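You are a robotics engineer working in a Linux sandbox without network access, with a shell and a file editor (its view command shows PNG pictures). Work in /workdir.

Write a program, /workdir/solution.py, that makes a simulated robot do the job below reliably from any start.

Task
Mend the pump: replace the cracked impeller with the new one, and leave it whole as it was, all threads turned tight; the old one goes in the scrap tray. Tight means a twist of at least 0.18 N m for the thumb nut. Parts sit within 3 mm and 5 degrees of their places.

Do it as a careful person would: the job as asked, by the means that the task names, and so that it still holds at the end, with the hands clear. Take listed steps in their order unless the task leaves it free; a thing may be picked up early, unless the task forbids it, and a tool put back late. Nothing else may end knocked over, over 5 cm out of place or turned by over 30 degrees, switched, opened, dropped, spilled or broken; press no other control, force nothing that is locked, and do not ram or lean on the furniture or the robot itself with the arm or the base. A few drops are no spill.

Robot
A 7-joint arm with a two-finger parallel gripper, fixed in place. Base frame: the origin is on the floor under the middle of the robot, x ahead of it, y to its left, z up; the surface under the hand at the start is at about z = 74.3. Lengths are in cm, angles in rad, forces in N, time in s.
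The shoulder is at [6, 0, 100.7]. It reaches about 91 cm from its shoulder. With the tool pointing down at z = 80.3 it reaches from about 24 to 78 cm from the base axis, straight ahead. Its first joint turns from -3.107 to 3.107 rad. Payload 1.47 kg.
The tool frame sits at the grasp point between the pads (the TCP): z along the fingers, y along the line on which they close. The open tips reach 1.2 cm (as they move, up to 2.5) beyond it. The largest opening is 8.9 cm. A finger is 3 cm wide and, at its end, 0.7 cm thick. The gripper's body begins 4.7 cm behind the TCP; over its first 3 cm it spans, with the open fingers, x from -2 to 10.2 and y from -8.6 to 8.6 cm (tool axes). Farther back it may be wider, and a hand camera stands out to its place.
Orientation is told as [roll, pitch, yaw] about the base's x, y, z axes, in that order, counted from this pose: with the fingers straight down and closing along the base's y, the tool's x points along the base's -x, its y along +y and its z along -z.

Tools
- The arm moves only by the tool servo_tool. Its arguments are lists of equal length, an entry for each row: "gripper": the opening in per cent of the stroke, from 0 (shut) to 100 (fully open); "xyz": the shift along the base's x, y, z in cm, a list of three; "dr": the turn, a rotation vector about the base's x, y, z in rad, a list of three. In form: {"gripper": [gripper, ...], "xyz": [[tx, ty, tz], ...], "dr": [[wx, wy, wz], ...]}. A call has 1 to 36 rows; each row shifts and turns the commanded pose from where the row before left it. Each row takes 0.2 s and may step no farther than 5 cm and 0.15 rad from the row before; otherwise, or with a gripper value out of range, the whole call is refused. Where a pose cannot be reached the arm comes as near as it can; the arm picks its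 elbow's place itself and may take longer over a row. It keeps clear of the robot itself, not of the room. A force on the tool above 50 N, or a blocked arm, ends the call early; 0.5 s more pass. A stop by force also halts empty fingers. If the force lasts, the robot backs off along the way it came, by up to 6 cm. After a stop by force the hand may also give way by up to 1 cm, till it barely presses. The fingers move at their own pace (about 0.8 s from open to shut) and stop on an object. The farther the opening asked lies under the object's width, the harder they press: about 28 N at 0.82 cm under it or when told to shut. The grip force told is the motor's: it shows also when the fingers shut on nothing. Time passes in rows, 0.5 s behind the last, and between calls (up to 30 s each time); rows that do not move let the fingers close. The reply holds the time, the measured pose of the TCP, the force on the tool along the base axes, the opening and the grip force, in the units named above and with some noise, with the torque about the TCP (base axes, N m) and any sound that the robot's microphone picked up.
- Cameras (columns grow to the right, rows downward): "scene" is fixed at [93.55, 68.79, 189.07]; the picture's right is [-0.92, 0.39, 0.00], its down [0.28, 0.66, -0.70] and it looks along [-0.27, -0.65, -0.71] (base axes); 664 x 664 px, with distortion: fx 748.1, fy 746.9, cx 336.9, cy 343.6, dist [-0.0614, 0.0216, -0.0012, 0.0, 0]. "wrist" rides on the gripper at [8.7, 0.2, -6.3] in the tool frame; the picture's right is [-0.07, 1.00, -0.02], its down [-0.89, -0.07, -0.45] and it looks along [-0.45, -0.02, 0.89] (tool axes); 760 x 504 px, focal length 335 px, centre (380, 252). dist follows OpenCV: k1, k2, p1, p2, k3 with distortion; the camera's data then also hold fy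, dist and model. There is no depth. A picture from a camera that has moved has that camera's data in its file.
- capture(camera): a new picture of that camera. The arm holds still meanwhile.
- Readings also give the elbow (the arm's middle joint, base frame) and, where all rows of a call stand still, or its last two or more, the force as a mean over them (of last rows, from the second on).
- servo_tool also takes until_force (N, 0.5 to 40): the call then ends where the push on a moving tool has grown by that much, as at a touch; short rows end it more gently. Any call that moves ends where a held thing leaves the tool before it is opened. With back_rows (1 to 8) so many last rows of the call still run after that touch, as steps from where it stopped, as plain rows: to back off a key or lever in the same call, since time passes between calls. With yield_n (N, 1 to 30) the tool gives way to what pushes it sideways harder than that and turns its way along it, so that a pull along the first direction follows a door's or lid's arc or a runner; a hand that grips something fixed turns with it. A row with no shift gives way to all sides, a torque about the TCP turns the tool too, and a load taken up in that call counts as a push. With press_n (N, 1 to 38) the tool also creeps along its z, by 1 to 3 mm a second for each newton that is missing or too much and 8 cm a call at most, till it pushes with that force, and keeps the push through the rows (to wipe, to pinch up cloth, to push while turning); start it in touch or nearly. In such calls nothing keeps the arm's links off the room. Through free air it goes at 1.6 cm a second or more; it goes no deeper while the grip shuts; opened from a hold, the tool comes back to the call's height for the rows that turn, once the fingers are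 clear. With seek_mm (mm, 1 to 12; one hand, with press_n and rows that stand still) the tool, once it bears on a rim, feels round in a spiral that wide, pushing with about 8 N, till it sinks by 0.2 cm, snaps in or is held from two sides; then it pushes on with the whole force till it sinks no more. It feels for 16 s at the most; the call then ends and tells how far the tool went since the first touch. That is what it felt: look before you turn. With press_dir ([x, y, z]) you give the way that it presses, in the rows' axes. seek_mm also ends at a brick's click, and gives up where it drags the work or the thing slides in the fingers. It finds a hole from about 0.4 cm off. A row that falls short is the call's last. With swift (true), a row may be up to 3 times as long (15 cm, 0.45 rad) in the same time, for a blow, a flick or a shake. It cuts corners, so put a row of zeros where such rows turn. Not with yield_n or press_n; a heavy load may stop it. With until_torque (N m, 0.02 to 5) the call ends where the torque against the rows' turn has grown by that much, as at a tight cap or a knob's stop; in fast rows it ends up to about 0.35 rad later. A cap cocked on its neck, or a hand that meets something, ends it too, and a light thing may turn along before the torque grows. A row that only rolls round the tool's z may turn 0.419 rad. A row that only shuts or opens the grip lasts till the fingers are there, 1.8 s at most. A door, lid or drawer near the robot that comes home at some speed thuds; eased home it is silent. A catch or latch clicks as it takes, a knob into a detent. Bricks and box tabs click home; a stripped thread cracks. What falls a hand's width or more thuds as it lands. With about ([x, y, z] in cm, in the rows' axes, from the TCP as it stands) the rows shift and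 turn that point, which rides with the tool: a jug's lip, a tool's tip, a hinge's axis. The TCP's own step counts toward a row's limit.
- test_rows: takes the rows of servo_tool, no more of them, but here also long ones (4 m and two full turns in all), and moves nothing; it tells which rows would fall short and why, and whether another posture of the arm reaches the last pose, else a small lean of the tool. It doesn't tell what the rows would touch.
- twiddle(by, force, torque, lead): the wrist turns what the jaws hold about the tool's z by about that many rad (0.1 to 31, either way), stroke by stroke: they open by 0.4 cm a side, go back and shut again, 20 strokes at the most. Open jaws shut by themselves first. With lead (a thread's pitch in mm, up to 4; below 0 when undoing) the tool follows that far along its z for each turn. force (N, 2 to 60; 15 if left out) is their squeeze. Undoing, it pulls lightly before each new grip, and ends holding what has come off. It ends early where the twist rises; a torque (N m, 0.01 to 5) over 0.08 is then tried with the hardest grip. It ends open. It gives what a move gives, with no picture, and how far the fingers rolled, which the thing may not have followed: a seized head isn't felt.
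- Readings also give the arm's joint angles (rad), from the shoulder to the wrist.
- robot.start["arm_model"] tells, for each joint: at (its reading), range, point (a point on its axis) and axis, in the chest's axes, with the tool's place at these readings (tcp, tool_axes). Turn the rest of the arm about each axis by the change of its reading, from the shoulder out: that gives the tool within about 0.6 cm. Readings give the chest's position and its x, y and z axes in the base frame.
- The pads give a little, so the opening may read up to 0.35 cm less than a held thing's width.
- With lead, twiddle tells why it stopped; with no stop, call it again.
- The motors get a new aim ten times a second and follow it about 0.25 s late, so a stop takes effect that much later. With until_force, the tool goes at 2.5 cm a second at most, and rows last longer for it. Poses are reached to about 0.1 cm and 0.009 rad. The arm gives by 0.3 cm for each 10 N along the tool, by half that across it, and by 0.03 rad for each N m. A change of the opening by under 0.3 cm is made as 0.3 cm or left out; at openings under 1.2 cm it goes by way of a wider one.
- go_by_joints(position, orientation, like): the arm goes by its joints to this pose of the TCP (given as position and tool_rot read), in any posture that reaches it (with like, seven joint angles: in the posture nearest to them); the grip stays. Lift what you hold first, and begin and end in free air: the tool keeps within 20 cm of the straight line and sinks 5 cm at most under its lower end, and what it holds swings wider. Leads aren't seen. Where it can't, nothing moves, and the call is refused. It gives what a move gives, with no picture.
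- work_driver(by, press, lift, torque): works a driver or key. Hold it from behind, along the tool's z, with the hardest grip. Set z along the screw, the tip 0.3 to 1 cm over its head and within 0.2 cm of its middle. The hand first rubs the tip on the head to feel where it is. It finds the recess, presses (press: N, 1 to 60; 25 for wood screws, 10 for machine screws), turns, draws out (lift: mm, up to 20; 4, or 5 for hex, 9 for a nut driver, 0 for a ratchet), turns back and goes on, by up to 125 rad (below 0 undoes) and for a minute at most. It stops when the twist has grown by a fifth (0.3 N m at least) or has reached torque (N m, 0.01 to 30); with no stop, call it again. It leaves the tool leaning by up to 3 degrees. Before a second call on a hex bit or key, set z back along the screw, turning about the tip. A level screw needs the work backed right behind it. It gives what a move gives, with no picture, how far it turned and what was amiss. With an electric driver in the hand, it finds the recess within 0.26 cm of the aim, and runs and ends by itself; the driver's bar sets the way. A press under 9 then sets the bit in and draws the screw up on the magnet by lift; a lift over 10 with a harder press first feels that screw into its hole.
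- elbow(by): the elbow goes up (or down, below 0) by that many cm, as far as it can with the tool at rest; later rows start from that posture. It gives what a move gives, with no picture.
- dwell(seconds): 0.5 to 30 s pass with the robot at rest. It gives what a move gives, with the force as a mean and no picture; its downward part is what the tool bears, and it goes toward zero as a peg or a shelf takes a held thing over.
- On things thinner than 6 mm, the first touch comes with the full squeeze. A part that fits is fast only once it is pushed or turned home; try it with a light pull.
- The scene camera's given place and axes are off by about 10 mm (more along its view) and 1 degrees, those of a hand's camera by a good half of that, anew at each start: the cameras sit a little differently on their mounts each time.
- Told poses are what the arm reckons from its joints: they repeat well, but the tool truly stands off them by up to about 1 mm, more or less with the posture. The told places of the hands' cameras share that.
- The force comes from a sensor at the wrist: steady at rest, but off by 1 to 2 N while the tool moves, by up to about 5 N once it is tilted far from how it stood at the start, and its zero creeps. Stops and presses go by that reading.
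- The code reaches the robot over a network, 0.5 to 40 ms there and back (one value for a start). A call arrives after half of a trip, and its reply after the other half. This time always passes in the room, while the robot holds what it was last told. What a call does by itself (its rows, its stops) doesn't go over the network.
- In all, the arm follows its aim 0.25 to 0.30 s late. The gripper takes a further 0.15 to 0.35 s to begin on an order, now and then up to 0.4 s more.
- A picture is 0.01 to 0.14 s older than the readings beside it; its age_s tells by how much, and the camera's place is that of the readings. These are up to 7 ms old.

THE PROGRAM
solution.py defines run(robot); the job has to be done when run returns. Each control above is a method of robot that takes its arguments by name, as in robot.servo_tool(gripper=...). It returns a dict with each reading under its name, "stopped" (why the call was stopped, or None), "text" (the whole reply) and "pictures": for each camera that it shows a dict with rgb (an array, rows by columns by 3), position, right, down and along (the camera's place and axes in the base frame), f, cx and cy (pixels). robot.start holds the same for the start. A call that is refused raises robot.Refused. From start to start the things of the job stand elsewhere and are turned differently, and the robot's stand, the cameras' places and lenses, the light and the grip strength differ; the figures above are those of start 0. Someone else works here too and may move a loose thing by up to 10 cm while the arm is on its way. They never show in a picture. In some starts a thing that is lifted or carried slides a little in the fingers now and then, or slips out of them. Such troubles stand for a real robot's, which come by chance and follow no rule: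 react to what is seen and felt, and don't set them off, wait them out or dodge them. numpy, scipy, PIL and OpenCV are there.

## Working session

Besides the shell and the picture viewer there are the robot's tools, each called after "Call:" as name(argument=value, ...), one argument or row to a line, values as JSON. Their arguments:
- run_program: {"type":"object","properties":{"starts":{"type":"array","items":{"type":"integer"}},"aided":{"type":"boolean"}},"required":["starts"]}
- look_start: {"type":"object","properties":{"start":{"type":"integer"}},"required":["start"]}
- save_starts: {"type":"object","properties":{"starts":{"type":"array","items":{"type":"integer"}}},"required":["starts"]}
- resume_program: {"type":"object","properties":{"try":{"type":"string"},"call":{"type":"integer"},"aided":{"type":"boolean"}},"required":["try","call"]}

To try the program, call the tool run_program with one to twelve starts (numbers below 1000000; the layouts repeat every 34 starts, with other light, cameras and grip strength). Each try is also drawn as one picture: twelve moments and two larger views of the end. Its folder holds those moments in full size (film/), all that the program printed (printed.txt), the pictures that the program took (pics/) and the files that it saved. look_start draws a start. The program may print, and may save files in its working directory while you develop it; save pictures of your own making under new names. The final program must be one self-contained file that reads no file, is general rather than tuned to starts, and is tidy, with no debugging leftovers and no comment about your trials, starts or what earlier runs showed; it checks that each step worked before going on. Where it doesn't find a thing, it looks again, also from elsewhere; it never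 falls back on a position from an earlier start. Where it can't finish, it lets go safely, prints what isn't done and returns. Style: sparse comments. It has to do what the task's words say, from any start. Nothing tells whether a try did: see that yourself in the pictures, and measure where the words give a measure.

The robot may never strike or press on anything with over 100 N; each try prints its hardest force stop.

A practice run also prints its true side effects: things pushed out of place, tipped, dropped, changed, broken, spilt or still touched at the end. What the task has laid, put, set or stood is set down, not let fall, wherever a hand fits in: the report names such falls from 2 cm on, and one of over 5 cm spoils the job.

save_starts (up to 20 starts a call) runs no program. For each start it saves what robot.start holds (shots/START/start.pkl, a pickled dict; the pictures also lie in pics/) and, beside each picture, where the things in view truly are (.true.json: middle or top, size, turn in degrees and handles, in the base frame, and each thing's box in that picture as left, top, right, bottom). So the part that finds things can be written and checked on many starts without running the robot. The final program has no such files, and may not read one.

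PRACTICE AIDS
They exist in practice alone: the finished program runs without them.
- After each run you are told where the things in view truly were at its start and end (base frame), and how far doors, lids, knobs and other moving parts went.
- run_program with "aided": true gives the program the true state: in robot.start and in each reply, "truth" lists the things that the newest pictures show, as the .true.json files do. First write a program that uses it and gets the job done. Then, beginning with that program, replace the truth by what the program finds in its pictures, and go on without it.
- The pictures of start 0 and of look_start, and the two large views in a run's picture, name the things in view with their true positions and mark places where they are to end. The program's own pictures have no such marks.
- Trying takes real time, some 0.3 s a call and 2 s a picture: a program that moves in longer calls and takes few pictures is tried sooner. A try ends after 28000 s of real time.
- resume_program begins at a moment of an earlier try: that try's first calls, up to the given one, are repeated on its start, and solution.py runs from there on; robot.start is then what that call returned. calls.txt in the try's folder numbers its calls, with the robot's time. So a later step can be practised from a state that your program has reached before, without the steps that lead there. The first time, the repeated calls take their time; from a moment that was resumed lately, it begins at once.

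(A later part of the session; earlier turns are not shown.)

```bash
cd /workdir; cat src/p4_table.py src/p5_arm.py src/p5b_bench.py
```

```text
# ---------------------------------------------------------------- the table

class Plan:
    """A grid of cells on a level plane round the pump, in the pump's axes."""
    CELL, HALF = 0.5, 50.0

    def __init__(self, pump, lift=0.0):
        self.frame = Pose(pump.p + lift * UP, pump.yaw)
        line = np.arange(-self.HALF, self.HALF, self.CELL)
        self.local = np.dstack([*np.meshgrid(line, line, indexing="ij"), np.zeros((len(line),) * 2)])
        self.points = self.frame.to_world(self.local)

    def read(self, view, image):
        """The picture's values at the cells, and which cells it shows."""
        seen = view.shows(self.points.reshape(-1, 3)).reshape(self.points.shape[:2])
        return view.sample(image, view.project(self.points)), seen

    def lookup(self, cells, points):
        index = np.round((self.frame.to_local(points)[..., :2] + self.HALF) / self.CELL).astype(int)
        index = np.clip(index, 0, len(cells) - 1)
        return cells[index[..., 0], index[..., 1]]

    def clearance(self, free):
        return self.CELL * ndimage.distance_transform_edt(np.pad(free[1:-1, 1:-1], 1))


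def board_distance(pump, points):
    outside = np.abs(pump.to_local(points)[..., :2]) - BOARD[:2]
    return pump.scale * np.linalg.norm(np.maximum(outside, 0), axis=-1)


def plain_cells(view, pump):
    """The cells that this view shows as plain table joined to that round the pump, and all that it shows."""
    plan = Plan(pump)
    smooth = cv2.GaussianBlur(view.tone, (0, 0), 1.2)
    slope = np.sqrt(sum((cv2.Sobel(smooth, cv2.CV_32F, *d, scale=1 / 8) ** 2).mean(2) for d in ((1, 0), (0, 1))))
    slope, seen = plan.read(view, cv2.dilate(slope, np.ones((5, 5))))
    tone, _ = plan.read(view, smooth)
    tower = Shape()
    tower.cylinder(0, 7.0, 0, 17.0)
    seen &= ~tower.hides(pump.to_local(plan.points).reshape(-1, 3), pump.to_local(view.camera().p)).reshape(seen.shape)
    plain = seen & (slope < 0.014)
    beside = plain & (np.abs(board_distance(pump, plan.points) - 5) < 3)
    if beside.sum() < 100:
        return plain & False, seen & False
    change = tone - np.median(tone[beside], axis=0)
    light = change.mean(2)
    plain &= (np.abs(change - light[..., None]).max(2) < 0.07) & (np.abs(light) < 0.6)
    labels, _ = ndimage.label(ndimage.binary_opening(plain, iterations=2))
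    counts = np.bincount(labels[beside], minlength=2)
    return (labels > 0) & np.isin(labels, np.flatnonzero(counts > 0.1 * beside.sum())), seen


def find_tray(view, pump):
    """The pose of the red tray, with x along its length."""
    plan = Plan(pump, lift=0.7 * TRAY[2])
    tone, seen = plan.read(view, view.tone)
    red = seen & (tone[..., 0] - tone[..., 1] > 0.42) & (tone[..., 0] - tone[..., 2] > 0.25)
    labels, count = ndimage.label(ndimage.binary_opening(ndimage.binary_closing(red), iterations=2))
    best, least = None, 3.5
    for label in range(1, count + 1):
        cells = labels == label
        if not seen[ndimage.binary_dilation(cells, iterations=2)].all():
            continue
        (u, v), size, angle = cv2.minAreaRect(plan.local[cells][:, :2].astype(np.float32))
        misfit = np.abs(np.sort(size)[::-1] - TRAY[:2]).sum()
        if misfit < least and cells.sum() * plan.CELL ** 2 > 0.6 * np.prod(size):
            yaw = pump.yaw + np.radians(angle + 90 * (size[0] < size[1]))
            best, least = Pose(at_height(plan.frame.to_world([u, v, 0]), pump.p[2]), yaw), misfit
    return best


# ---------------------------------------------------------------- the arm

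class Trouble(Exception):
    """A step that could not be done."""


class Mishap(Trouble):
    """A step that went wrong, and may be tried again."""


class Arm:
    WRIST = (7.6, 24.7)  # the wrist joint, from a TCP that points down: towards the base, and up
    STRETCH = 64.2       # shoulder to wrist joint, with the elbow not quite straight
    ROLL = 2.7           # the last joint's usable turn, either way

    def __init__(self, robot):
        self.robot, self.reading = robot, robot.start
        self.shoulder = np.array(robot.start["chest position"], float) + [6.0, 0.0, 0.0]
        self.opening, self.held = 100.0, None
        self.mount, self.tare = np.zeros(6), np.zeros(3)
        self.tool_in_camera = View(robot.start["pictures"]["wrist"]).told.inverse().compose(self.tool)

    @property
    def tool(self):
        turned = Rotation.from_euler("xyz", self.reading["tool_rot"]).as_matrix()
        return Pose(self.reading["position"], turned @ TOOL_DOWN)

    @property
    def yaw(self):
        return hand_yaw(self.tool)

    @property
    def gap(self):
        return self.reading["finger_gap"]

    @property
    def load(self):
        return self.reading["wrist_force"] - self.tare

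    @property
    def twist(self):
        return self.reading["ft_torque"][2]

    @property
    def roll(self):
        joint = self.reading["joint angles"][6]
        return wrap(self.roll_at(self.tool.p, self.yaw) + joint) - joint

    def azimuth(self, point):
        return float(np.arctan2(point[1] - self.shoulder[1], point[0] - self.shoulder[0]))

    def roll_at(self, point, yaw):
        return wrap(yaw - self.azimuth(point) - np.pi)

    def yaw_at(self, point, roll):
        return self.azimuth(point) + np.pi + roll

    def reaches(self, tool):
        x, y, z = (tool.to_world(-self.WRIST[1] * UP) - self.shoulder) @ tool.R
        return np.hypot(np.hypot(x, y) - self.WRIST[0], z) < self.STRETCH

    def pointing_down(self, point, yaw):
        """The tool at a point, leaning outward as far as the reach needs it."""
        axis = np.cross(heading(self.azimuth(point)), UP)
        for lean in np.arange(0, 0.9, 0.02):
            tool = Pose(point, turn(axis * lean) @ yaw_matrix(yaw) @ TOOL_DOWN)
            if self.reaches(tool):
                return tool
        raise Trouble("a place is out of the arm's reach")

    def note(self, reading):
        """Takes in a reply; tells whether the call was stopped."""
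        self.reading = reading
        if self.held and (self.gap < 0.6 or "left the tool" in str(reading["stopped"])):
            part, self.held = self.held, None
            part.pose = self.tool.compose(part.in_hand)
            self.reading = self.robot.dwell(seconds=3)
            raise Mishap(f"the {part.name} slipped from the fingers")
        return bool(reading["stopped"])

    def fly(self, target):
        """Through free air to a pose, with the elbow up; tells whether it was stopped."""
        like = [self.azimuth(target.p), 0.3, 0.0, 1.3, 0.0, 1.3, -self.roll_at(target.p, hand_yaw(target))]
        angles = Rotation.from_matrix(target.R @ TOOL_DOWN).as_euler("xyz").tolist()
        try:
            stopped = self.note(self.robot.go_by_joints(position=target.p.tolist(), orientation=angles, like=like))
        except self.robot.Refused:
            stopped = self.move(target, step=2.5)
        if not stopped:
            self.tare = np.array(self.reading["wrist_force"], float)
        return stopped

    def rows(self, shifts, turns=None, **options):
        """Runs the rows; tells whether they were stopped."""
        shifts = np.reshape(shifts, (-1, 3)).astype(float)
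        turns = np.zeros_like(shifts) if turns is None else np.reshape(turns, (-1, 3))
        for i in range(0, len(shifts), 36):
            part = slice(i, i + 36)
            if self.note(self.robot.servo_tool(gripper=[self.opening] * len(shifts[part]),
                                               xyz=shifts[part].tolist(), dr=turns[part].tolist(), **options)):
                return True
        return False

    def move(self, target, step=4.0, **options):
        """Straight to a pose, round the way that the wrist allows; tells whether it was stopped."""
        start = self.tool
        swing = (self.yaw_at(target.p, self.roll_at(target.p, hand_yaw(target)))
                 - self.yaw_at(start.p, self.roll))
        tip = rotation_vector(yaw_matrix(-swing) @ target.R @ start.R.T)
        count = int(max(np.linalg.norm(target.p - start.p) / step, (abs(swing) + np.linalg.norm(tip)) / 0.145)) + 1
        frames = [yaw_matrix(swing * t) @ turn(tip * t) for t in np.linspace(0, 1, count + 1)]
        turns = [rotation_vector(b @ a.T) for a, b in zip(frames, frames[1:])]
        rest = [np.zeros(3)]
        return self.rows([(target.p - start.p) / count] * count + rest, turns + rest, **options)

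    def settle(self, target, within=0.05):
        for _ in range(3):
            tool = self.tool
            if (flat_distance(tool.p, target.p) < within and abs(tool.p[2] - target.p[2]) < 3 * within
                    and np.linalg.norm(rotation_vector(target.R @ tool.R.T)) < 0.12 * within):
                break
            self.move(target, step=1.0)

    def rise(self, by, step=2.0, **options):
        count = int(abs(by) / step) + 1
        return self.rows([UP * by / count] * count, **options)

    def touch(self, depth, force=3.0):
        """Creeps down till it pushes with this force, and eases off; tells whether the force came."""
        height = self.tool.p[2]
        if self.rise(-depth, step=max(0.1, depth / 35), until_force=force):
            return True
        if self.tool.p[2] > height - depth + 0.2:
            self.rise(self.tool.p[2] - height + depth)
        return False

    def shed(self, load):
        """Steps so as to be rid of this load. The arm gives most on a slant, upward and outward."""
        slant = UP + 0.5 * heading(self.azimuth(self.tool.p))
        self.rows(0.028 * load + 0.035 * slant * (slant @ load))

    def ease(self):
        for _ in range(6):
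            if np.linalg.norm(self.load) > 3:
                self.shed(self.load * min(1, 15 / np.linalg.norm(self.load)))

    def strain(self, travel, force):
        """Pulls straight up ever harder (or pushes, for a travel below 0), with no side load.
        Ends eased off, at that travel or that force; tells whether it went all the way."""
        goal, sense = self.tool.p[2] + travel, np.sign(travel)
        for _ in range(45):
            if sense * (self.tool.p[2] - goal) > 0 or -sense * self.load[2] > force:
                break
            self.shed(at_height(self.load, 4 * sense))
        went = sense * (self.tool.p[2] - goal) > 0
        self.ease()
        return went

    def spin(self, angle, rise=0.0, pace=0.41, **options):
        count = int(abs(angle) / pace) + 1
        return self.rows([UP * rise / count] * count, [UP * angle / count] * count, **options)

    def jaws(self, gap):
        self.opening = float(np.clip(100 * gap / STROKE, 0, 100))
        if gap > 0:
            self.held = None
        self.rows(np.zeros(3))

    def look(self):
        view = View(self.robot.capture(camera="wrist")["pictures"]["wrist"], None, self.gap, self.mount)
        view.tool = view.told.compose(self.tool_in_camera)
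        return view


# ---------------------------------------------------------------- what is where

SURE = 0.55    # the agreement from which a shape counts as seen
LIKELY = 0.35  # and from which it is worth a closer look

Sighting = namedtuple("Sighting", "merit stance pose", defaults=(0.0, None, None))


def hand_points(gap):
    """Points on the fingers (the first 18), their links, the camera and the wrist, in the tool's frame."""
    tip = finger_reach(gap)
    fingers = [[x, side * (gap / 2 + out), tip - up] for out, up in ((0, 0), (0.7, 0), (1.4, 2.5), (4.2, 6))
               for x in (-1.5, 0, 1.5) for side in (-1, 1)]
    camera = list(product((6.5, 10.5), (-4, 0, 4), (-4.7, -8)))
    wrist = [r * heading(a) - back * UP for r, back in ((3.5, 8), (4.5, 12), (4.5, 16), (4.5, 20), (8, 25))
             for a in np.arange(8) * np.pi / 4]
    return np.vstack([fingers, camera, wrist])


class Bench:
    """The pump, its parts, the tray and the table round them."""

    def __init__(self, shoulder):
        self.shoulder = shoulder
        self.nuts = [make_nut(side) for side in (-1, 1)]
        self.strainer, self.housing = make_strainer(), make_housing()
        self.old, self.new = make_impeller("cracked impeller"), make_impeller("new impeller")
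        self.covers = [self.housing, self.strainer] + self.nuts
        self.parts = self.covers + [self.old, self.new]
        self.whole, self.motor = make_pump(self.covers), motor_shape()
        self.pump = self.tray = self.plan = self.bare = self.tabletop = self.doubtful = None

    @property
    def scale(self):
        return self.pump.scale

    @property
    def table(self):
        return self.pump.p[2]

    @property
    def top(self):
        return self.table + self.whole.height * self.scale

    def home(self, part):
        return self.pump.compose(part.seat)

    def is_home(self, part):
        offset = self.home(part).to_local(part.pose.p)
        return part.stance is part.upright and np.hypot(*offset[:2]) < 0.6 and abs(offset[2]) < 0.9

    def in_tray(self, point):
        return self.tray is not None and (np.abs(self.tray.to_local(point)[:2]) < np.divide(TRAY[:2], 2)).all()

    def on_pump(self, point):
        return point[2] > self.table + 4

    def take_stock(self, views):
        """Notes the covers' places and colours, and maps the table."""
        for part in self.covers:
            part.pose = self.home(part)
            self.note_colour(part, views)
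        plan = self.plan = Plan(self.pump)
        plain, seen = np.sum([plain_cells(view, self.pump) for view in views], axis=0)
        self.bare = plain > 0.5 * seen
        near_pump = board_distance(self.pump, plan.points) < 2
        near_tray = np.linalg.norm(plan.points - self.tray.p, axis=-1) < 9
        beyond = plan.clearance(~((plain > 0) | near_pump | near_tray))
        out = np.linalg.norm((plan.points - self.shoulder)[..., :2], axis=-1)
        self.tabletop = (beyond < 4) & (out > 20) & (out < 85)
        # Whatever stands behind the pump may be tall.
        self.doubtful = (plan.clearance(beyond < 4) < 4) & (out > flat_distance(self.pump.p, self.shoulder))

    def note_colour(self, part, views):
        part.colour = np.median(np.vstack([colours_inside(view, part.stance.shape, part.pose) for view in views]), axis=0)

    def solids(self, but):
        others = [(part.stance.shape, part.pose) for part in self.parts if part is not but and part.pose]
        return [(self.motor, self.pump), (tray_shape(), self.tray)] + others

    # ------------------------------------------------------------ finding a part in a picture

    def levels(self):
        """The heights at which a part may rest, each with a test of where."""
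        def off_board(points):
            return (np.abs(self.pump.to_local(points)[..., :2]) > np.subtract(BOARD[:2], 0.5)).any(-1)

        def on_board(points):
            return board_distance(self.pump, points) < 0.5

        def over_motor(points):
            return np.linalg.norm(self.pump.to_local(points)[..., :2], axis=-1) < STUD + 1.5

        high = [PLATE, SHAFT_TOP, PLATE + BODY + EAR / 2, STUD_TOP, self.whole.height]
        levels = [(0.0, off_board), (BOARD[2], on_board)] + [(z, over_motor) for z in high]
        return [(self.table + z * self.scale, where) for z, where in levels]

    def merit(self, view, part, stance, pose):
        merit = agreement([view], stance.shape, pose)
        seen = colours_inside(view, stance.shape, pose)
        if part.colour is not None and len(seen):
            merit -= 0.5 * max(0.7 - likeness(seen, part.colour).mean(), 0)
        return merit - 0.1 * sum(np.linalg.norm(pose.p - miss) < 1.5 for miss in part.misses)

    def seek(self, view, part, near=None, stances=None):
        """The likeliest sighting of a part: close to a point, or else anywhere."""
        eye, solids = view.camera().p, self.solids(part)
        places = [(at_height(self.pump.p, z), 9 if self.on_pump(z * UP) else 50, where) for z, where in self.levels()]
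        if near is not None:
            places = [(at_height(near, z), 2, where) for z, where in self.levels() if abs(z - near[2]) < 1.3]
        found = [Sighting()]
        for stance, (centre, radius, where) in product(stances or part.stances, places):
            def allowed(points):
                fine = where(points) & self.plan.lookup(self.tabletop, points)
                for shape, pose in solids:
                    fine[fine] = ~shape.hides(pose.to_local(points[fine]), pose.to_local(eye))
                return fine

            for pose in search(view, stance, centre, radius, (self.scale,), 8 if radius > 9 else 2, allowed=allowed):
                pose = fit([view], stance.shape, pose, [1, 1, 0.02, 0, 0, 0.2 * bool(stance.period), 0])
                pose = turned_right([view], stance, pose)
                found.append(Sighting(self.merit(view, part, stance, pose), stance, pose))
        for merit, stance, level in sorted(found, key=lambda seen: -seen.merit)[:3]:
            if stance:
                pose = fit([view], stance.shape, level, [1, 1, 0.4, 0.1, 0.1, 0.2 * bool(stance.period), 0])
                if -0.15 < pose.p[2] - level.p[2] < 1.3:
                    found.append(Sighting(self.merit(view, part, stance, pose) - 0.1, stance, pose))
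        return max(found, key=lambda seen: seen.merit)

    def believe(self, part, seen):
        """Takes a sighting as true. A symmetrical part is taken to have turned the least that it can have."""
        pose, period = seen.pose, seen.stance.period
        if period and part.pose:
            pose = pose.spun(period * np.round(wrap(part.pose.yaw - pose.yaw) / period))
        part.stance, part.pose = seen.stance, pose

    # ------------------------------------------------------------ room for the hand and for parts

    def crowding(self, part, tools, gap):
        """For each pose of the tool, how much is in the hand's way; from about 1 on it would touch."""
        hand = hand_points(gap)
        points = np.array([tool.to_world(hand) for tool in tools])
        room = np.min([pose.scale * shape.distance(pose.to_local(points)) for shape, pose in self.solids(part)], axis=0)
        fingers, body = points[:, :12], points[:, 18:]
        low = body[..., 2] < self.table + 5
        unsure = self.plan.lookup(self.doubtful, body) | low & ~self.plan.lookup(self.bare, body)
        openness = ndimage.gaussian_filter(self.bare.astype(float), 2 / Plan.CELL)
        return (2.5 * np.maximum(0.5 - room[:, :18].min(1), 0) + 0.5 * np.maximum(2.5 - room[:, 18:].min(1), 0)
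                + 2.5 * unsure.mean(1) + 0.3 * (1 - self.plan.lookup(openness, fingers).min(1)))

    def open_spots(self, part, shunned):
        """Bare places for a part with their cost, best first: near the pump and far from the table's edges."""
        plan = self.plan
        out = np.linalg.norm((plan.points - self.shoulder)[..., :2], axis=-1)
        inland = ndimage.gaussian_filter((self.bare & (out < 78)).astype(float), 11 / plan.CELL)
        cost = 0.02 * np.linalg.norm(plan.local, axis=-1) - 2 * inland
        free = self.bare.copy()
        for shape, pose in self.solids(part)[1:]:
            free &= shape.distance(pose.to_local(plan.points + UP * 0.3)) > 1
        for point in shunned:
            free &= np.linalg.norm(plan.points - point, axis=-1) > part.stance.span
        room = plan.clearance(free)
        chosen = (room > 2.5) & (out > 32) & (out < 66) & (np.indices(room.shape) % 4 == 0).all(0)
        order = np.argsort(cost[chosen])
        return plan.points[chosen][order], cost[chosen][order], room
```

```bash
cd /workdir; cat src/p6_job.py
```

```text
# ---------------------------------------------------------------- the job

TABLE = 74.3       # roughly; it is measured
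THREAD = 0.1       # the studs' pitch
TIGHTEN_TO = 0.27  # N m; tight is 0.18
PITCHES = (-0.38, 1.12)  # how far the hand can pitch at the table, with its camera down and up

# pitch: about the line on which the fingers close; offset: of the part across the fingers' width
Grip = namedtuple("Grip", "yaw pitch offset", defaults=(0.0, 0.0))


class Job:
    def __init__(self, robot):
        self.robot, self.arm = robot, Arm(robot)
        self.bench = Bench(self.arm.shoulder)

    # ------------------------------------------------------------ getting about

    @property
    def scale(self):
        return self.bench.scale

    @property
    def work_yaw(self):
        """The hand's yaw at the pump: the fingers close across the line of the studs."""
        pump = self.bench.pump
        return min((pump.yaw, pump.yaw + np.pi), key=lambda yaw: abs(self.arm.roll_at(pump.p, yaw)))

    @property
    def clear_height(self):
        part = self.arm.held
        return self.bench.top + (2 + max(part.in_hand.p[2], 2.5) if part else 7)

    def backed_out(self, tool):
        """The point over everything from which the tool points at where it is."""
        return tool.to_world(UP * (self.clear_height - tool.p[2]) / min(tool.R[2, 2], -0.7))

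    def rise_clear(self):
        arm = self.arm
        if arm.tool.p[2] < self.clear_height - 0.6:
            point = at_height(self.backed_out(arm.tool), self.clear_height)
            arm.move(arm.pointing_down(point, arm.yaw), step=3.0)

    def travel(self, point, yaw, height=None):
        """Up, and over everything to above a point, or as far out towards it as is easy to reach."""
        arm = self.arm
        self.rise_clear()
        point = point - heading(arm.azimuth(point)) * max(flat_distance(point, arm.shoulder) - 70, 0)
        if arm.fly(arm.pointing_down(at_height(point, height or self.clear_height), yaw)):
            raise Mishap("the arm met something on its way")

    def approach(self, target, force=5):
        """Over everything and down to a pose; tells whether the hand met something."""
        self.travel(self.backed_out(target), hand_yaw(target))
        return self.arm.move(target, until_force=force)

    # ------------------------------------------------------------ the survey

    def glimpses(self):
        arm, pictures = self.arm, self.robot.start["pictures"]
        yield View(pictures["wrist"], arm.tool, arm.gap)
        yield View(pictures["scene"])
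        for azimuth in (-0.7, -1.4, 0.0, 0.7, 1.4):
            point = at_height(arm.shoulder + 48 * heading(azimuth), TABLE + 40)
            arm.fly(arm.pointing_down(point, arm.yaw_at(point, -2.6)))
            yield arm.look()

    def spot_pump(self, view, near, radius):
        whole, near = self.bench.whole, at_height(near, TABLE)
        shape = whole.shape
        if radius > 20:
            board = Stance(shape.only(shape.rows[:, 2] == BOARD[2]), np.pi)
            poses = search(view, whole, near, radius, (0.95, 1.0, 1.05), 10, sketch=board)
        else:
            poses = search(view, whole, near, radius, np.arange(0.86, 1.15, 0.02), 3)
        poses = [fit([view], shape, pose, [1, 1, 1.5, 0.015, 0.015, 0.1, 0.04]) for pose in poses]
        best = max(poses, key=lambda pose: agreement([view], shape, pose), default=None)
        return turned_right([view], whole, best) if best and agreement([view], shape, best) > SURE else None

    def find_pump(self):
        arm = self.arm
        for view in self.glimpses():
            pose = self.spot_pump(view, np.zeros(3), 85)
            if pose:
                arm.fly(arm.pointing_down(at_height(pose.p, TABLE + 32), arm.yaw_at(pose.p, -2.5)))
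                view = arm.look()
                pose = self.spot_pump(view, pose.p, 9)
            if pose:
                self.bench.pump = pose
                return view
        raise Trouble("the pump is not to be seen")

    def measure_pump(self):
        """Measures the pump together with the wrist camera's mount; gives the views that it took."""
        arm, bench = self.arm, self.bench
        views = [self.find_pump()]
        for roll in (-2.5, -1.2, 0.0, 1.3, 2.6):
            self.travel(bench.pump.p, arm.yaw_at(bench.pump.p, roll), bench.top + 8)
            views.append(arm.look())
        views += islice(self.lookouts(), 2)
        sightings = [(view, self.spot_pump(view, bench.pump.p, 3)) for view in views]
        sightings = [(view, pose) for view, pose in sightings if pose]
        for _, pose in sightings:
            alike = [(view, other) for view, other in sightings if abs(wrap(other.yaw - pose.yaw)) < 0.2]
            if len(alike) >= 5:
                break
        else:
            raise Mishap("the pump could not be measured")
        spread, mount_spread = [2, 2, 2, 0, 0, 0.1, 0.1], [0.6] * 3 + [0.012] * 3
        pose = reconcile(alike, bench.whole.shape, spread, mount_spread)
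        bench.pump = fit(views, bench.whole.shape, pose, spread, (4, 3, 3, 2, 2, 2), mount_spread)
        return views

    def feel_height(self):
        """Level pictures can't tell the camera's height from the pump's; a touch can."""
        arm, bench = self.arm, self.bench
        self.travel(bench.pump.p, self.work_yaw)
        arm.jaws(0)
        if not arm.rise(-8, step=0.25, until_force=2.5):
            raise Mishap("the pump's top is not where it was seen")
        error = arm.tool.p[2] - finger_reach(0) - bench.top
        arm.rise(3)
        bench.pump = bench.pump.shifted(UP * error)
        arm.mount[:3] -= error * arm.tool_in_camera.R[:, 2]

    def survey(self):
        views = self.measure_pump()[::-1]
        self.feel_height()
        self.locate_tray(views)
        self.bench.take_stock(views)
        view = self.locate(self.bench.new, views)
        self.bench.note_colour(self.bench.new, [view])

    # ------------------------------------------------------------ finding loose things

    def lookouts(self, near=None):
        """Views of the table: first from over a pose, then from places round the pump."""
        arm, pump = self.arm, self.bench.pump
        if near:
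            first = np.clip(arm.roll, -2.4, 2.4)
            for roll in (first, first + 2.1, first - 2.1):
                self.travel(near.p, arm.yaw_at(near.p, np.clip(wrap(roll), -Arm.ROLL, Arm.ROLL)), self.bench.top + 7)
                yield arm.look()
        outward = heading(arm.azimuth(pump.p))
        for along, across, roll in ((-17, -15, 2.7), (-17, 15, -2.7), (-9, 18, 0), (-9, -18, 0),
                                    (-3, -22, 1.6), (-3, 22, -1.6), (2, 0, 0)):
            point = pump.p + along * outward + across * np.cross(UP, outward)
            self.travel(point, arm.yaw_at(point, roll), self.bench.table + 36)
            yield arm.look()

    def locate_tray(self, views=()):
        for view in chain(views, self.lookouts(self.bench.tray)):
            tray = find_tray(view, self.bench.pump)
            if tray:
                self.bench.tray = tray
                return
        raise Trouble("the scrap tray is not to be seen")

    def locate(self, part, views=()):
        """Finds a loose part, where it was last or anywhere; gives the view that shows it."""
        bench, best, shown = self.bench, Sighting(), None
        for view in chain(views, self.lookouts(part.pose)):
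            seen = bench.seek(view, part, part.pose.p, [part.stance]) if part.pose else Sighting()
            if seen.merit < SURE:
                seen = bench.seek(view, part)
            if seen.merit > best.merit:
                best, shown = seen, view
            if best.merit > SURE + 0.05:
                break
        if best.merit < LIKELY:
            raise Trouble(f"the {part.name} is not to be seen")
        bench.believe(part, best)
        return shown

    # ------------------------------------------------------------ taking a part

    def opening_for(self, part):
        return part.stance.width * self.scale + (1.1 if part in self.bench.nuts else 1.5)

    def grip_pose(self, part, grip, back=0.0):
        """The tool's pose for a grip on a part, with the fingers' corners just clear of its support."""
        stance = part.stance
        point, width = part.pose.to_world(UP * stance.tips), stance.width * self.scale
        turned = self.arm.pointing_down(point + UP * 3, grip.yaw).R @ turn([0, grip.pitch, 0])
        dip = abs(turned[2, 0]) * 1.5 + turned[2, 0] * grip.offset + abs(turned[2, 1]) * (width / 2 + 1.2)
        point = point + UP * max(dip + 0.12 - stance.tips * self.scale, 0)
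        return Pose(point - turned @ [grip.offset, 0, finger_reach(width) + back], turned)

    def over(self, part, grip, by):
        return self.grip_pose(part, grip, (part.stance.height - part.stance.tips) * self.scale + by)

    def choose_grip(self, part, failed):
        """The grip on a loose part that is squarest and has most room, and is unlike those that failed."""
        arm, bench = self.arm, self.bench
        if not part.stance.period:
            yaws = self.work_yaw + np.arange(12) * np.pi / 6
        elif part in (bench.old, bench.new) and part.stance is part.upright:
            yaws = part.pose.yaw + self.work_yaw - bench.home(part).yaw + np.arange(12) * np.pi / 6
        else:
            yaws = part.pose.yaw + np.array([0, np.pi])
        yaws = [yaw for yaw in yaws if abs(arm.roll_at(part.pose.p, yaw)) < Arm.ROLL + 0.15]
        offsets = (0, 0.45, -0.45, 0.9, -0.9, 1.3, -1.3) if part in bench.nuts else (0, 0.6, -0.6)
        grips = [Grip(*values) for values in product(yaws, (0, 0.15, -0.15, 0.3, -0.3, 0.45, -0.45, 0.6), offsets)]
        tools = [self.grip_pose(part, grip) for grip in grips]
        cost = bench.crowding(part, tools, self.opening_for(part))
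        point, reach = part.pose.to_world(UP * part.stance.tips), finger_reach(part.stance.width * self.scale)
        for i, (grip, tool) in enumerate(zip(grips, tools)):
            shallow = tool.to_local(point)[2] - reach
            cost[i] += 2 * abs(grip.pitch) + 0.4 * abs(grip.offset) + 1.5 * shallow + 10 * (not arm.reaches(tool))
            cost[i] += 0.03 * abs(wrap(grip.yaw - self.work_yaw))
            cost[i] += sum(2 * np.exp(-(wrap(grip.yaw - other.yaw) / 0.5) ** 2 - ((grip.pitch - other.pitch) / 0.2) ** 2)
                           for other in failed)
        return grips[cost.argmin()]

    def hover(self, part, grip):
        """Brings the open fingers just over a part; tells whether they got there."""
        self.rise_clear()
        self.arm.jaws(self.opening_for(part))
        return not self.approach(self.over(part, grip, 1.0))

    def look_closely(self, part, views):
        """From just over a part, sees how it lies; tells whether that is much as was thought."""
        bench, stance, pose = self.bench, part.stance, part.pose
        view = self.arm.look()
        seen = bench.seek(view, part, pose.p)
        if seen.merit < LIKELY:
            part.misses.append(pose.p)
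            return False
        bench.believe(part, seen._replace(pose=turned_right(views + [view], seen.stance, seen.pose)))
        return True

    def close_on(self, part, grip):
        """From just over a part, takes it; tells whether the fingers hold it."""
        arm, target = self.arm, self.grip_pose(part, grip)
        arm.settle(self.over(part, grip, 0.4), 0.1)
        if not arm.move(target, step=0.3, until_force=4):
            arm.settle(target)
        elif arm.tool.p[2] - target.p[2] < 0.45:
            arm.rise(0.15)
        else:
            return False
        return self.shut_on(part)

    def shut_on(self, part):
        arm = self.arm
        arm.jaws(0)
        if not 0.5 < arm.gap / (part.stance.width * self.scale) < 1.2:
            arm.jaws(self.opening_for(part))
            return False
        arm.held, part.in_hand = part, arm.tool.inverse().compose(part.pose)
        return True

    def come_over(self, part, failed):
        """Finds a loose part and brings the fingers just over it; gives the grip that they are set for."""
        arm, bench = self.arm, self.bench
        views = [self.locate(part)]
        for _ in range(8):
            grip = self.choose_grip(part, failed)
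            if part is bench.new and part.stance is part.upright and not grip.pitch:
                self.approach(arm.pointing_down(part.pose.p + 6.5 * heading(grip.yaw) + 11 * UP, grip.yaw))
                views = [arm.look()]  # straight down its bore
            if not self.hover(part, grip):
                failed.append(grip)
            elif self.look_closely(part, views):
                better = self.choose_grip(part, failed, like=grip)
                if abs(wrap(better.yaw - grip.yaw)) < 0.3 and better.pitch == grip.pitch:
                    return better
                continue
            views = [self.locate(part)]
        raise Mishap(f"the hand can't get at the {part.name}")
```

```bash
cd /workdir; cat src_bak2/p6_job.py
```

```text
# ---------------------------------------------------------------- the job

TABLE = 74.3  # roughly; measured at each start
SURE = 0.55   # the agreement from which a shape counts as seen
PITCH = 0.1
TIGHT, TIGHTEN_TO = 0.18, 0.28

# The hand's body from above, for a yaw of 0, and the discs that cover the tall part of the pump.
HAND = np.array([4.5 * heading(a) for a in np.arange(0, 6.2, np.pi / 4)]
                + [[x, y, 0] for x in (-2.2, 2.2) for y in (-8.8, -6.5, 6.5, 8.8)]
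                + [[x, y, 0] for x in (-11, -8) for y in (-4, 0, 4)])
PUMP_DISCS = np.array([[0, 0, 6.2], [STUD, 0, 1.7], [-STUD, 0, 1.7], [SPOUT[0], SPOUT[1] + 1.2, 1.5]])


class Job:
    def __init__(self, robot):
        self.robot, self.arm = robot, Arm(robot)
        self.nuts = [make_nut(side) for side in (-1, 1)]
        self.strainer, self.housing = make_strainer(), make_housing()
        self.old, self.new = make_impeller("cracked impeller"), make_impeller("new impeller")
        self.covers = [self.housing, self.strainer] + self.nuts
        self.whole = make_pump(self.covers)
        self.pump = self.tray = self.bare = None
        self.spots, self.bad_spots = {}, []

    # ------------------------------------------------------------ getting about

    @property
    def scale(self):
        return self.pump.scale

    @property
    def table(self):
        return self.pump.p[2]

    @property
    def top(self):
        return self.table + self.whole.height * self.scale

    @property
    def work_yaw(self):
        """The hand's yaw at the pump: the fingers close across the line of the studs."""
        return min((self.pump.yaw, self.pump.yaw + np.pi), key=lambda yaw: abs(self.arm.roll_at(self.pump.p, yaw)))

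    def home(self, part):
        return self.pump.compose(part.seat)

    def rise_clear(self):
        arm = self.arm
        if arm.tool.p[2] < self.top + 5.5:
            arm.move(arm.pointing_down(at_height(arm.tool.p, self.top + 7), arm.yaw), step=3.0)

    def travel(self, point, yaw, height=None):
        """Up, and over everything to above a point."""
        self.rise_clear()
        point = at_height(point, self.top + 7 if height is None else height)
        if self.arm.fly(self.arm.pointing_down(point, yaw)):
            raise Trouble("the arm met something on its way")

    def pump_distance(self, points):
        offsets = self.pump.to_local(points)[..., None, :2] - PUMP_DISCS[:, :2]
        return self.scale * (np.linalg.norm(offsets, axis=-1) - PUMP_DISCS[:, 2]).min(-1)

    def roomy_yaws(self, point, yaws):
        """These yaws of the hand, sorted by the room that it has for going down at a point."""
        def room(yaw):
            body = point + HAND @ yaw_matrix(yaw).T
            roll = abs(self.arm.roll_at(point, yaw))
            return (min(self.pump_distance(body).min(), 2.5) + Plan(self.pump).lookup(self.bare, body).mean()
                    - 0.05 * abs(wrap(yaw - self.work_yaw)) - 10 * (roll > Arm.ROLL))
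        return sorted(yaws, key=room, reverse=True)

    # ------------------------------------------------------------ the survey

    def glimpses(self):
        arm, pictures = self.arm, self.robot.start["pictures"]
        yield View(pictures["wrist"], arm.tool, arm.gap)
        yield View(pictures["scene"])
        for azimuth in (-0.7, -1.4, 0.0, 0.7, 1.4):
            point = at_height(arm.shoulder + 48 * heading(azimuth), TABLE + 40)
            arm.fly(arm.pointing_down(point, arm.yaw_at(point, -2.6)))
            yield arm.look()

    def spot_pump(self, view, near, radius):
        shape, near = self.whole.shape, at_height(near, TABLE)
        if radius > 20:
            board = shape.only(shape.rows[:, 2] == BOARD[2])
            poses = search(view, self.whole, near, radius, (0.95, 1.0, 1.05), keep=10, sketch=board)
        else:
            poses = search(view, self.whole, near, radius, np.arange(0.86, 1.15, 0.02), keep=3)
        poses = [fit([view], shape, pose, [1, 1, 1.5, 0.015, 0.015, 0.1, 0.04]) for pose in poses]
        best = max(poses, key=lambda pose: agreement([view], shape, pose), default=None)
        return turned_right([view], self.whole, best) if best and agreement([view], shape, best) > SURE else None

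    def find_pump(self):
        arm = self.arm
        for view in self.glimpses():
            pose = self.spot_pump(view, np.zeros(3), 85)
            if pose:
                arm.fly(arm.pointing_down(at_height(pose.p, TABLE + 32), arm.yaw_at(pose.p, -2.5)))
                view = arm.look()
                pose = self.spot_pump(view, pose.p, 9)
            if pose:
                self.pump = pose
                return view
        raise Trouble("the pump is not to be seen")

    def survey(self):
        """Measures the pump together with the wrist camera's mount, and maps the table."""
        arm = self.arm
        views = [self.find_pump()]
        for roll in (-2.5, -1.2, 0.0, 1.3, 2.6):
            self.travel(self.pump.p, arm.yaw_at(self.pump.p, roll), self.top + 8)
            views.append(arm.look())
        views += islice(self.lookouts(None), 2)
        sightings = [(view, self.spot_pump(view, self.pump.p, 3)) for view in views]
        sightings = [(view, pose) for view, pose in sightings if pose]
        for _, pose in sightings:
            alike = [(view, other) for view, other in sightings if abs(wrap(other.yaw - pose.yaw)) < 0.2]
            if len(alike) >= 5:
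                break
        else:
            raise Trouble("the pump could not be measured")
        spread, mount_spread = [2, 2, 2, 0, 0, 0.1, 0.1], [0.6] * 3 + [0.012] * 3
        pose = reconcile(alike, self.whole.shape, spread, mount_spread)
        self.pump = fit(views, self.whole.shape, pose, spread, (4, 3, 3, 2, 2, 2), mount_spread)
        self.feel_height()
        self.bare = np.any([bare_table(view, self.pump) for view in views], axis=0)
        for view in views[::-1]:
            if self.tray is None:
                self.tray = find_tray(view, self.pump)
            self.new.pose = self.new.pose or self.seek(view, self.new, self.pump.p, 50)
        for part in self.covers:
            part.pose = self.home(part)
            self.spots[part] = self.choose_spot(part)
        if self.tray is None:
            self.locate_tray()
        if self.new.pose is None:
            self.locate(self.new)

    def feel_height(self):
        """Level pictures can't tell the camera's height from the pump's; a touch can."""
        arm = self.arm
        self.travel(self.pump.p, self.work_yaw)
        arm.jaws(0)
        if not arm.rise(-8, step=0.25, until_force=2.5):
            raise Trouble("the pump's top is not where it was seen")
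        error = arm.tool.p[2] - finger_reach(0) - self.top
        arm.rise(3)
        self.pump = self.pump.shifted(UP * error)
        arm.mount[:3] -= error * arm.tool_in_camera.R[:, 2]

    def choose_spot(self, part):
        """A bare place near the pump for a part, and the hand's yaw there."""
        plan = Plan(self.pump)
        free = self.bare.copy()
        taken = [(point, other.span + 2) for other, (point, _) in self.spots.items() if other is not part]
        for point, radius in taken + self.bad_spots:
            free &= np.linalg.norm(plan.points - point, axis=-1) > radius
        for_part, for_hand = plan.clearance(free), plan.clearance(self.bare)
        points = plan.points[::2, ::2].reshape(-1, 3)
        out = np.linalg.norm(points[:, :2] - self.arm.shoulder[:2], axis=1)
        points = points[(out > 30) & (out < 66) & (plan.lookup(for_part, points) > 3)]
        local = plan.frame.to_local(points)
        near = np.linalg.norm(local, axis=1) + 0.5 * np.abs(local[:, 1]) - np.minimum(plan.lookup(for_hand, points), 9)
        near -= 60 * plan.lookup(ndimage.gaussian_filter(self.bare.astype(float), 12 / plan.CELL), points)
        outline = self.scale * part.shape.rows[::6, :3] @ yaw_matrix(self.pump.yaw - self.work_yaw).T
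        best = (np.inf, None, None)
        for yaw in self.work_yaw + np.arange(8) * np.pi / 4:
            body = points[:, None] + HAND @ yaw_matrix(yaw).T
            room = plan.lookup(for_part, points[:, None] + outline @ yaw_matrix(yaw).T).min(1)
            rolls = np.array([self.arm.roll_at(point, yaw) for point in points])
            fits = (room > 2.5) & (self.pump_distance(body).min(1) > 3) & (np.abs(rolls) < 2.6)
            cost = (near + 40 * (plan.lookup(for_hand, body) < 1).mean(1) + 1.5 * abs(wrap(yaw - self.work_yaw)))
            if fits.any() and cost[fits].min() < best[0]:
                best = (cost[fits].min(), points[fits][cost[fits].argmin()], yaw)
        if best[1] is None:
            raise Trouble(f"there is no room to set the {part.name} down")
        return best[1:]

    # ------------------------------------------------------------ finding loose things

    def lookouts(self, near):
        """Views of the table: first from over a point, then from places round the pump."""
        arm = self.arm
        if near is not None:
            self.travel(near, arm.yaw_at(near, np.clip(arm.roll, -2.4, 2.4)))
            yield arm.look()
        outward = heading(arm.azimuth(self.pump.p))
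        for along, across, roll in ((-17, -15, 2.7), (-17, 15, -2.7), (-9, 18, 0), (-9, -18, 0), (-3, -22, 1.6)):
            point = self.pump.p + along * outward + across * np.cross(UP, outward)
            self.travel(point, arm.yaw_at(point, roll), self.table + 36)
            yield arm.look()

    def locate_tray(self):
        for view in self.lookouts(self.tray):
            tray = find_tray(view, self.pump)
            if tray is not None:
                self.tray = tray
                return
        raise Trouble("the scrap tray is not to be seen")

    def seek(self, view, part, near, radius):
        """The likeliest sighting of a part standing at the height of near, or None."""
        twins = [other for other in self.nuts + [self.old, self.new]
                 if other is not part and other.width == part.width and other.pose]
        best, most = None, -np.inf
        for pose in search(view, part, near, radius, (self.scale,), keep=3 if radius < 5 else 8):
            pose = fit([view], part.shape, pose, [1, 1, 0.1, 0, 0, 0.2 * bool(part.period), 0])
            pose = turned_right([view], part, pose)
            merit = agreement([view], part.shape, pose)
            if merit < SURE or any(np.linalg.norm(pose.p - twin.pose.p) < part.span for twin in twins):
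                continue
            if part is self.new and not is_yellow(colour_of(view, part, pose)):
                continue
            if part in self.nuts and not np.all(np.diff(colour_of(view, part, pose)) < 0.02):
                continue
            merit -= 0.1 * flat_distance(pose.p, near) / max(radius, 10)
            if merit > most:
                best, most = pose, merit
        return best

    def locate(self, part):
        near = part.pose and at_height(part.pose.p, self.table)
        for count, view in enumerate(self.lookouts(near)):
            if near is not None and count == 0:
                pose = self.seek(view, part, near, 2) or self.seek(view, part, near, 16)
            else:
                pose = self.seek(view, part, self.pump.p, 50)
            if pose:
                part.pose = pose
                return
        raise Trouble(f"the {part.name} is not to be seen")

    # ------------------------------------------------------------ taking and setting down

    def grip_pose(self, part, yaw, lift=0.0):
        point, reach = part.pose.to_world(UP * part.tips), finger_reach(part.width * self.scale)
        tool = self.arm.pointing_down(point + UP * (reach + lift), yaw)
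        return Pose(point - reach * tool.R[:, 2] + UP * (lift + 1.5 * abs(tool.R[2, 0])), tool.R)

    def open_for(self, part):
        self.arm.jaws(part.width * self.scale + (1.1 if part in self.nuts else 1.5))

    def overhead(self, part, yaw):
        point = part.pose.p + 6.5 * heading(yaw)
        self.travel(point, yaw)
        self.arm.move(self.arm.pointing_down(point + 11 * UP, yaw))
        return self.arm.look()

    def hover(self, part, yaw):
        """Brings the open fingers just over a part; tells whether they got there."""
        self.travel(part.pose.p, yaw)
        self.open_for(part)
        return not self.arm.move(self.grip_pose(part, yaw, (part.height - part.tips) * self.scale + 1.0), until_force=6)

    def close_on(self, part, yaw):
        """From just over a part, takes it; tells whether the fingers hold it."""
        arm = self.arm
        arm.settle(self.grip_pose(part, yaw, (part.height - part.tips) * self.scale + 0.4), 0.1)
        if arm.move(self.grip_pose(part, yaw), step=0.3, until_force=4):
            return False
        arm.settle(self.grip_pose(part, yaw))
        return self.shut_on(part)

    def shut_on(self, part):
        arm = self.arm
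        arm.jaws(0)
        if abs(arm.gap - part.width * self.scale) > 0.4:
            self.open_for(part)
            return False
        arm.held, part.in_hand = part, arm.tool.inverse().compose(part.pose)
        return True

    def grip_yaws(self, part):
        """The hand's yaws for taking a loose part, best first."""
        if part in (self.housing, self.strainer):
            yaws = part.pose.yaw + np.array([0, np.pi])
        elif part is self.new:
            yaws = part.pose.yaw + self.work_yaw - self.home(part).yaw + np.arange(12) * np.pi / 6
        else:
            yaws = self.work_yaw + np.arange(12) * np.pi / 6
        return self.roomy_yaws(part.pose.p, yaws)

    def fetch(self, part):
        """Finds a loose part and takes it up."""
        arm, bumps = self.arm, 0
        for _ in range(6):
            self.locate(part)
            yaws = self.grip_yaws(part)
            yaw, seen = yaws[bumps % len(yaws)], part.pose
            if part is self.new:
                seen = part.pose = self.seek(self.overhead(part, yaw), part, seen.p, 2) or seen
            if not self.hover(part, yaw):
                bumps += 1
                continue
            pose = self.seek(arm.look(), part, seen.p, 2)
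            if pose:
                if part is self.new:
                    pose = Pose(pose.p, seen.yaw + wrap(pose.yaw - seen.yaw, np.pi / 3), pose.scale)
                part.pose = pose
                if part in (self.housing, self.strainer):
                    yaw += wrap(pose.yaw - seen.yaw, np.pi)
                if self.close_on(part, yaw):
                    arm.rise(2.0, step=0.7)
                    return
        raise Trouble(f"the {part.name} could not be picked up")

    def check_grip(self, part):
        """Sees how the part sits in the fingers now."""
        view = self.arm.look()
        pose = find_in_hand(view, part, view.tool.compose(part.in_hand))
        if pose:
            part.in_hand = view.tool.inverse().compose(pose)
        return pose is not None

    def carrying(self, part, point, yaw):
        """The tool's pose for holding a part upright at a point, leaning only where the reach needs it."""
        turned = Pose(point, yaw_matrix(yaw) @ TOOL_DOWN).compose(part.in_hand).yaw
        tool = Pose(point, turned, self.scale).compose(part.in_hand.inverse())
        lean = self.arm.pointing_down(tool.p, 0.0).R @ TOOL_DOWN
        return Pose(point + lean @ (tool.p - point), lean @ tool.R)

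    def lowest(self, part):
        pose = self.arm.tool.compose(part.in_hand)
        return pose.to_world(part.shape.rows[:, :3] * [1, 1, 0])[:, 2].min()

    def let_go(self, part):
        pose = self.arm.tool.compose(part.in_hand)
        part.pose = Pose(pose.p, pose.yaw, self.scale)
        self.open_for(part)
        self.arm.rise((part.height - part.tips) * self.scale + 1.0, step=0.7)

    def set_down(self, part, point, yaw, slack=0.6):
        """Lowers the part till it stands; keeps hold of it if it meets something else."""
        arm = self.arm
        self.travel(point, yaw)
        self.check_grip(part)
        above = self.carrying(part, point + UP * 1.2, yaw)
        above = above.shifted(UP * part.span * np.sin(above.compose(part.in_hand).tilt))
        stands = arm.move(above, until_force=5) or arm.touch(3.5)
        if stands and self.lowest(part) - point[2] < slack:
            self.let_go(part)
            return True
        return False

    def park(self, part):
        for _ in range(4):
            point, yaw = self.spots[part]
            if self.set_down(part, point, yaw):
                return
            self.bad_spots.append((point, part.span + 2))
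            self.spots[part] = self.choose_spot(part)
        raise Trouble(f"the {part.name} could not be set down")

    # ------------------------------------------------------------ stripping the pump

    def regrip(self, nut, roll):
        """Lets go of a nut on its stud, rolls the wrist round and takes the nut again."""
        arm = self.arm
        self.open_for(nut)
        target = self.grip_pose(nut, arm.yaw_at(nut.pose.p, roll))
        arm.spin(roll - arm.roll, rise=target.p[2] - arm.tool.p[2])
        arm.settle(target, 0.1)
        if not self.shut_on(nut):
            raise Trouble("a thumb nut is not on its stud")

    def unscrew(self, nut):
        arm, stroke = self.arm, 2 * Arm.ROLL
        yaw = arm.yaw_at(nut.pose.p, -Arm.ROLL)
        if not (self.hover(nut, yaw) and self.close_on(nut, yaw)):
            raise Trouble("a thumb nut could not be gripped")
        for _ in range(16):
            rise = PITCH * stroke / (2 * np.pi)
            arm.spin(stroke, rise)
            if arm.strain(0.35, 4):
                arm.rise(2.0, step=0.5)
                return
            nut.pose = nut.pose.shifted(UP * rise)
            self.regrip(nut, -Arm.ROLL)
        raise Trouble("a thumb nut does not come off")

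    def lift_off(self, part):
        arm = self.arm
        if not (self.hover(part, self.work_yaw) and self.close_on(part, self.work_yaw)):
            raise Trouble(f"the {part.name} could not be gripped")
        if arm.rise((STUD_TOP - part.seat.p[2]) * self.scale + 0.6, step=0.25, until_force=25):
            raise Trouble(f"the {part.name} does not come off")

    def pull_impeller(self):
        arm, old = self.arm, self.old
        old.pose = self.home(old)
        self.overhead(old, self.work_yaw)
        self.hover(old, self.work_yaw)
        view = arm.look()
        old.pose = self.seek(view, old, old.pose.p, 1.5)
        if old.pose is None:
            raise Trouble("the cracked impeller is not to be seen")
        old.seat = self.new.seat = Pose(old.seat.p, old.pose.yaw - self.pump.yaw)
        old.pose = self.home(old)
        if not self.close_on(old, self.work_yaw):
            raise Trouble("the cracked impeller could not be gripped")
        arm.strain(1.8, 38)
        arm.rise(2, step=0.3)

    def scrap(self, part):
        for _ in range(4):
            self.locate_tray()
            yaw = self.roomy_yaws(self.tray, self.work_yaw + np.arange(12) * np.pi / 6)[0]
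            if self.set_down(self.old, self.tray + UP * 0.6, yaw, slack=0.9):
                return
        raise Trouble("the cracked impeller could not be put in the tray")

    # ------------------------------------------------------------ building it up

    def seat_pose(self, part):
        """The tool's pose that holds the part on its seat, with the least roll of the wrist."""
        turns = np.arange(0, 6.2, part.period)
        poses = [self.home(part).nudged(np.r_[0, 0, 0, 0, 0, angle, 0]).compose(part.in_hand.inverse()) for angle in turns]
        return min(poses, key=lambda tool: abs(self.arm.roll_at(tool.p, hand_yaw(tool))))

    def insert(self, part):
        """Lowers a part onto the studs or the shaft."""
        arm = self.arm
        entry = ((SHAFT_TOP if part is self.new else STUD_TOP) - part.seat.p[2]) * self.scale
        force = 18 if part is self.new else 4
        self.travel(self.pump.p, hand_yaw(self.seat_pose(part)))
        self.check_grip(part)
        arm.move(self.seat_pose(part).shifted(UP * (entry + 1.2)), until_force=5)
        for attempt in range(12):
            self.check_grip(part)
            nudge = 0.13 * heading(attempt * 2.4) * np.sqrt((attempt // 3 if part is self.new else attempt) / 2)
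            target = self.seat_pose(part).shifted(nudge)
            arm.settle(target.shifted(UP * (entry + 0.6)), 0.1)
            arm.settle(target.shifted(UP * (entry + 0.25)), 0.04)
            arm.touch(entry + 0.7, 3)
            print("touch", part.name, round(arm.tool.p[2] - target.p[2], 2), 'entry', round(entry, 2), (arm.tool.p - target.p)[:2].round(2), file=LOG)
            if arm.tool.p[2] - target.p[2] > 0.2:
                arm.strain(target.p[2] + 0.15 - arm.tool.p[2], force)
            left = arm.tool.p[2] - target.p[2]
            print("insert", part.name, round(left, 2), file=LOG)
            if left < (entry - 0.65 if part is self.new else 0.28):
                self.let_go(part)
                part.pose = self.home(part)
                return
            arm.rise(entry + 1.0 - left + 0.03 * force, step=0.4)
            if part is self.new:
                part.in_hand = part.in_hand.nudged(np.r_[0, 0, 0, 0, 0, np.pi / 3, 0])
        raise Trouble(f"the {part.name} does not go on")

    def press_home(self, part, force):
        arm = self.arm
        top = self.home(part).to_world(UP * part.height) + UP * finger_reach(0)
        arm.jaws(0)
        arm.settle(arm.pointing_down(at_height(top, arm.tool.p[2]), arm.yaw), 0.1)
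        for _ in range(3):
            arm.touch(2.5)
            if force > 3:
                arm.strain(-2.0, force)
            left = arm.tool.p[2] - top[2]
            print("pressed", part.name, round(left, 2), file=LOG)
            arm.rise(1.5)
            if left < 0.25:
                return
        raise Trouble(f"the {part.name} does not go home")

    def start_nut(self, nut):
        """Sets a nut on its stud and turns it till the thread holds it."""
        arm, seat = self.arm, self.home(nut).p
        yaw = arm.yaw_at(seat, Arm.ROLL)
        tip = at_height(seat, self.table + STUD_TOP * self.scale)
        for attempt in range(8):
            self.travel(seat, yaw)
            arm.move(self.carrying(nut, tip + UP * 1.0, yaw), until_force=5)
            self.check_grip(nut)
            target = self.carrying(nut, tip + 0.1 * heading(attempt * 2.4) * np.sqrt(attempt / 2), yaw)
            arm.settle(target.shifted(UP * 0.3), 0.04)
            arm.touch(1.2, 3)
            print("nut touch", (arm.tool.p - target.p).round(2), file=LOG)
            arm.rise(-0.2)
            axis = arm.tool.compose(nut.in_hand).p - arm.tool.p
            arm.spin(-5.2, -PITCH, pace=0.146, about=axis.tolist(), until_torque=0.12)
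            height = arm.tool.compose(nut.in_hand).p[2]
            if not arm.strain(0.35, 5):
                nut.pose = Pose(at_height(seat, height), 0.0, self.scale)
                return
        raise Trouble("a thumb nut does not take on its thread")

    def tighten(self, nut):
        arm, stroke = self.arm, 2 * Arm.ROLL
        for _ in range(14):
            self.regrip(nut, Arm.ROLL)
            fall = PITCH * stroke / (2 * np.pi)
            stopped = arm.spin(-stroke, -fall, pace=0.25, until_torque=0.1)
            nut.pose = nut.pose.shifted(-UP * PITCH * (Arm.ROLL - arm.roll) / (2 * np.pi))
            if stopped:
                break
        print("nut over seat", (nut.pose.p - self.home(nut).p).round(2), file=LOG)
        for torque in (0.27, 0.27, 0.27):
            self.regrip(nut, 1.5)
            print("tight", arm.spin(-3.4, pace=0.1, until_torque=torque), round(1.5 - arm.roll, 2), file=LOG)
        self.let_go(nut)
        nut.pose = self.home(nut)
        self.press_home(nut, 3)

    def persist(self, part, step):
        """Does a step with a part in hand, picking the part up again if it gets away."""
        for _ in range(5):
            try:
                if self.arm.held is not part:
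                    self.fetch(part)
                return step(part)
            except Dropped:
                print("DROP", part.name, self.arm.reading["t"], self.arm.tool.p)
                self.arm.look(); self.robot.capture(camera="scene")
                part.pose = Pose(at_height(self.arm.tool.p, self.table), 0.0, self.scale)
        raise Trouble(f"the {part.name} keeps slipping away")

    def run(self):
        self.survey()
        for nut in self.nuts:
            self.unscrew(nut)
            self.persist(nut, self.park)
        for part in (self.strainer, self.housing):
            self.lift_off(part)
            self.persist(part, self.park)
        self.pull_impeller()
        self.persist(self.old, self.scrap)
        self.persist(self.new, self.insert)
        self.press_home(self.new, 36)
        for part in (self.housing, self.strainer):
            self.persist(part, self.insert)
        self.press_home(self.strainer, 8)
        for nut in self.nuts:
            self.persist(nut, self.start_nut)
            self.tighten(nut)
        self.rise_clear()
```

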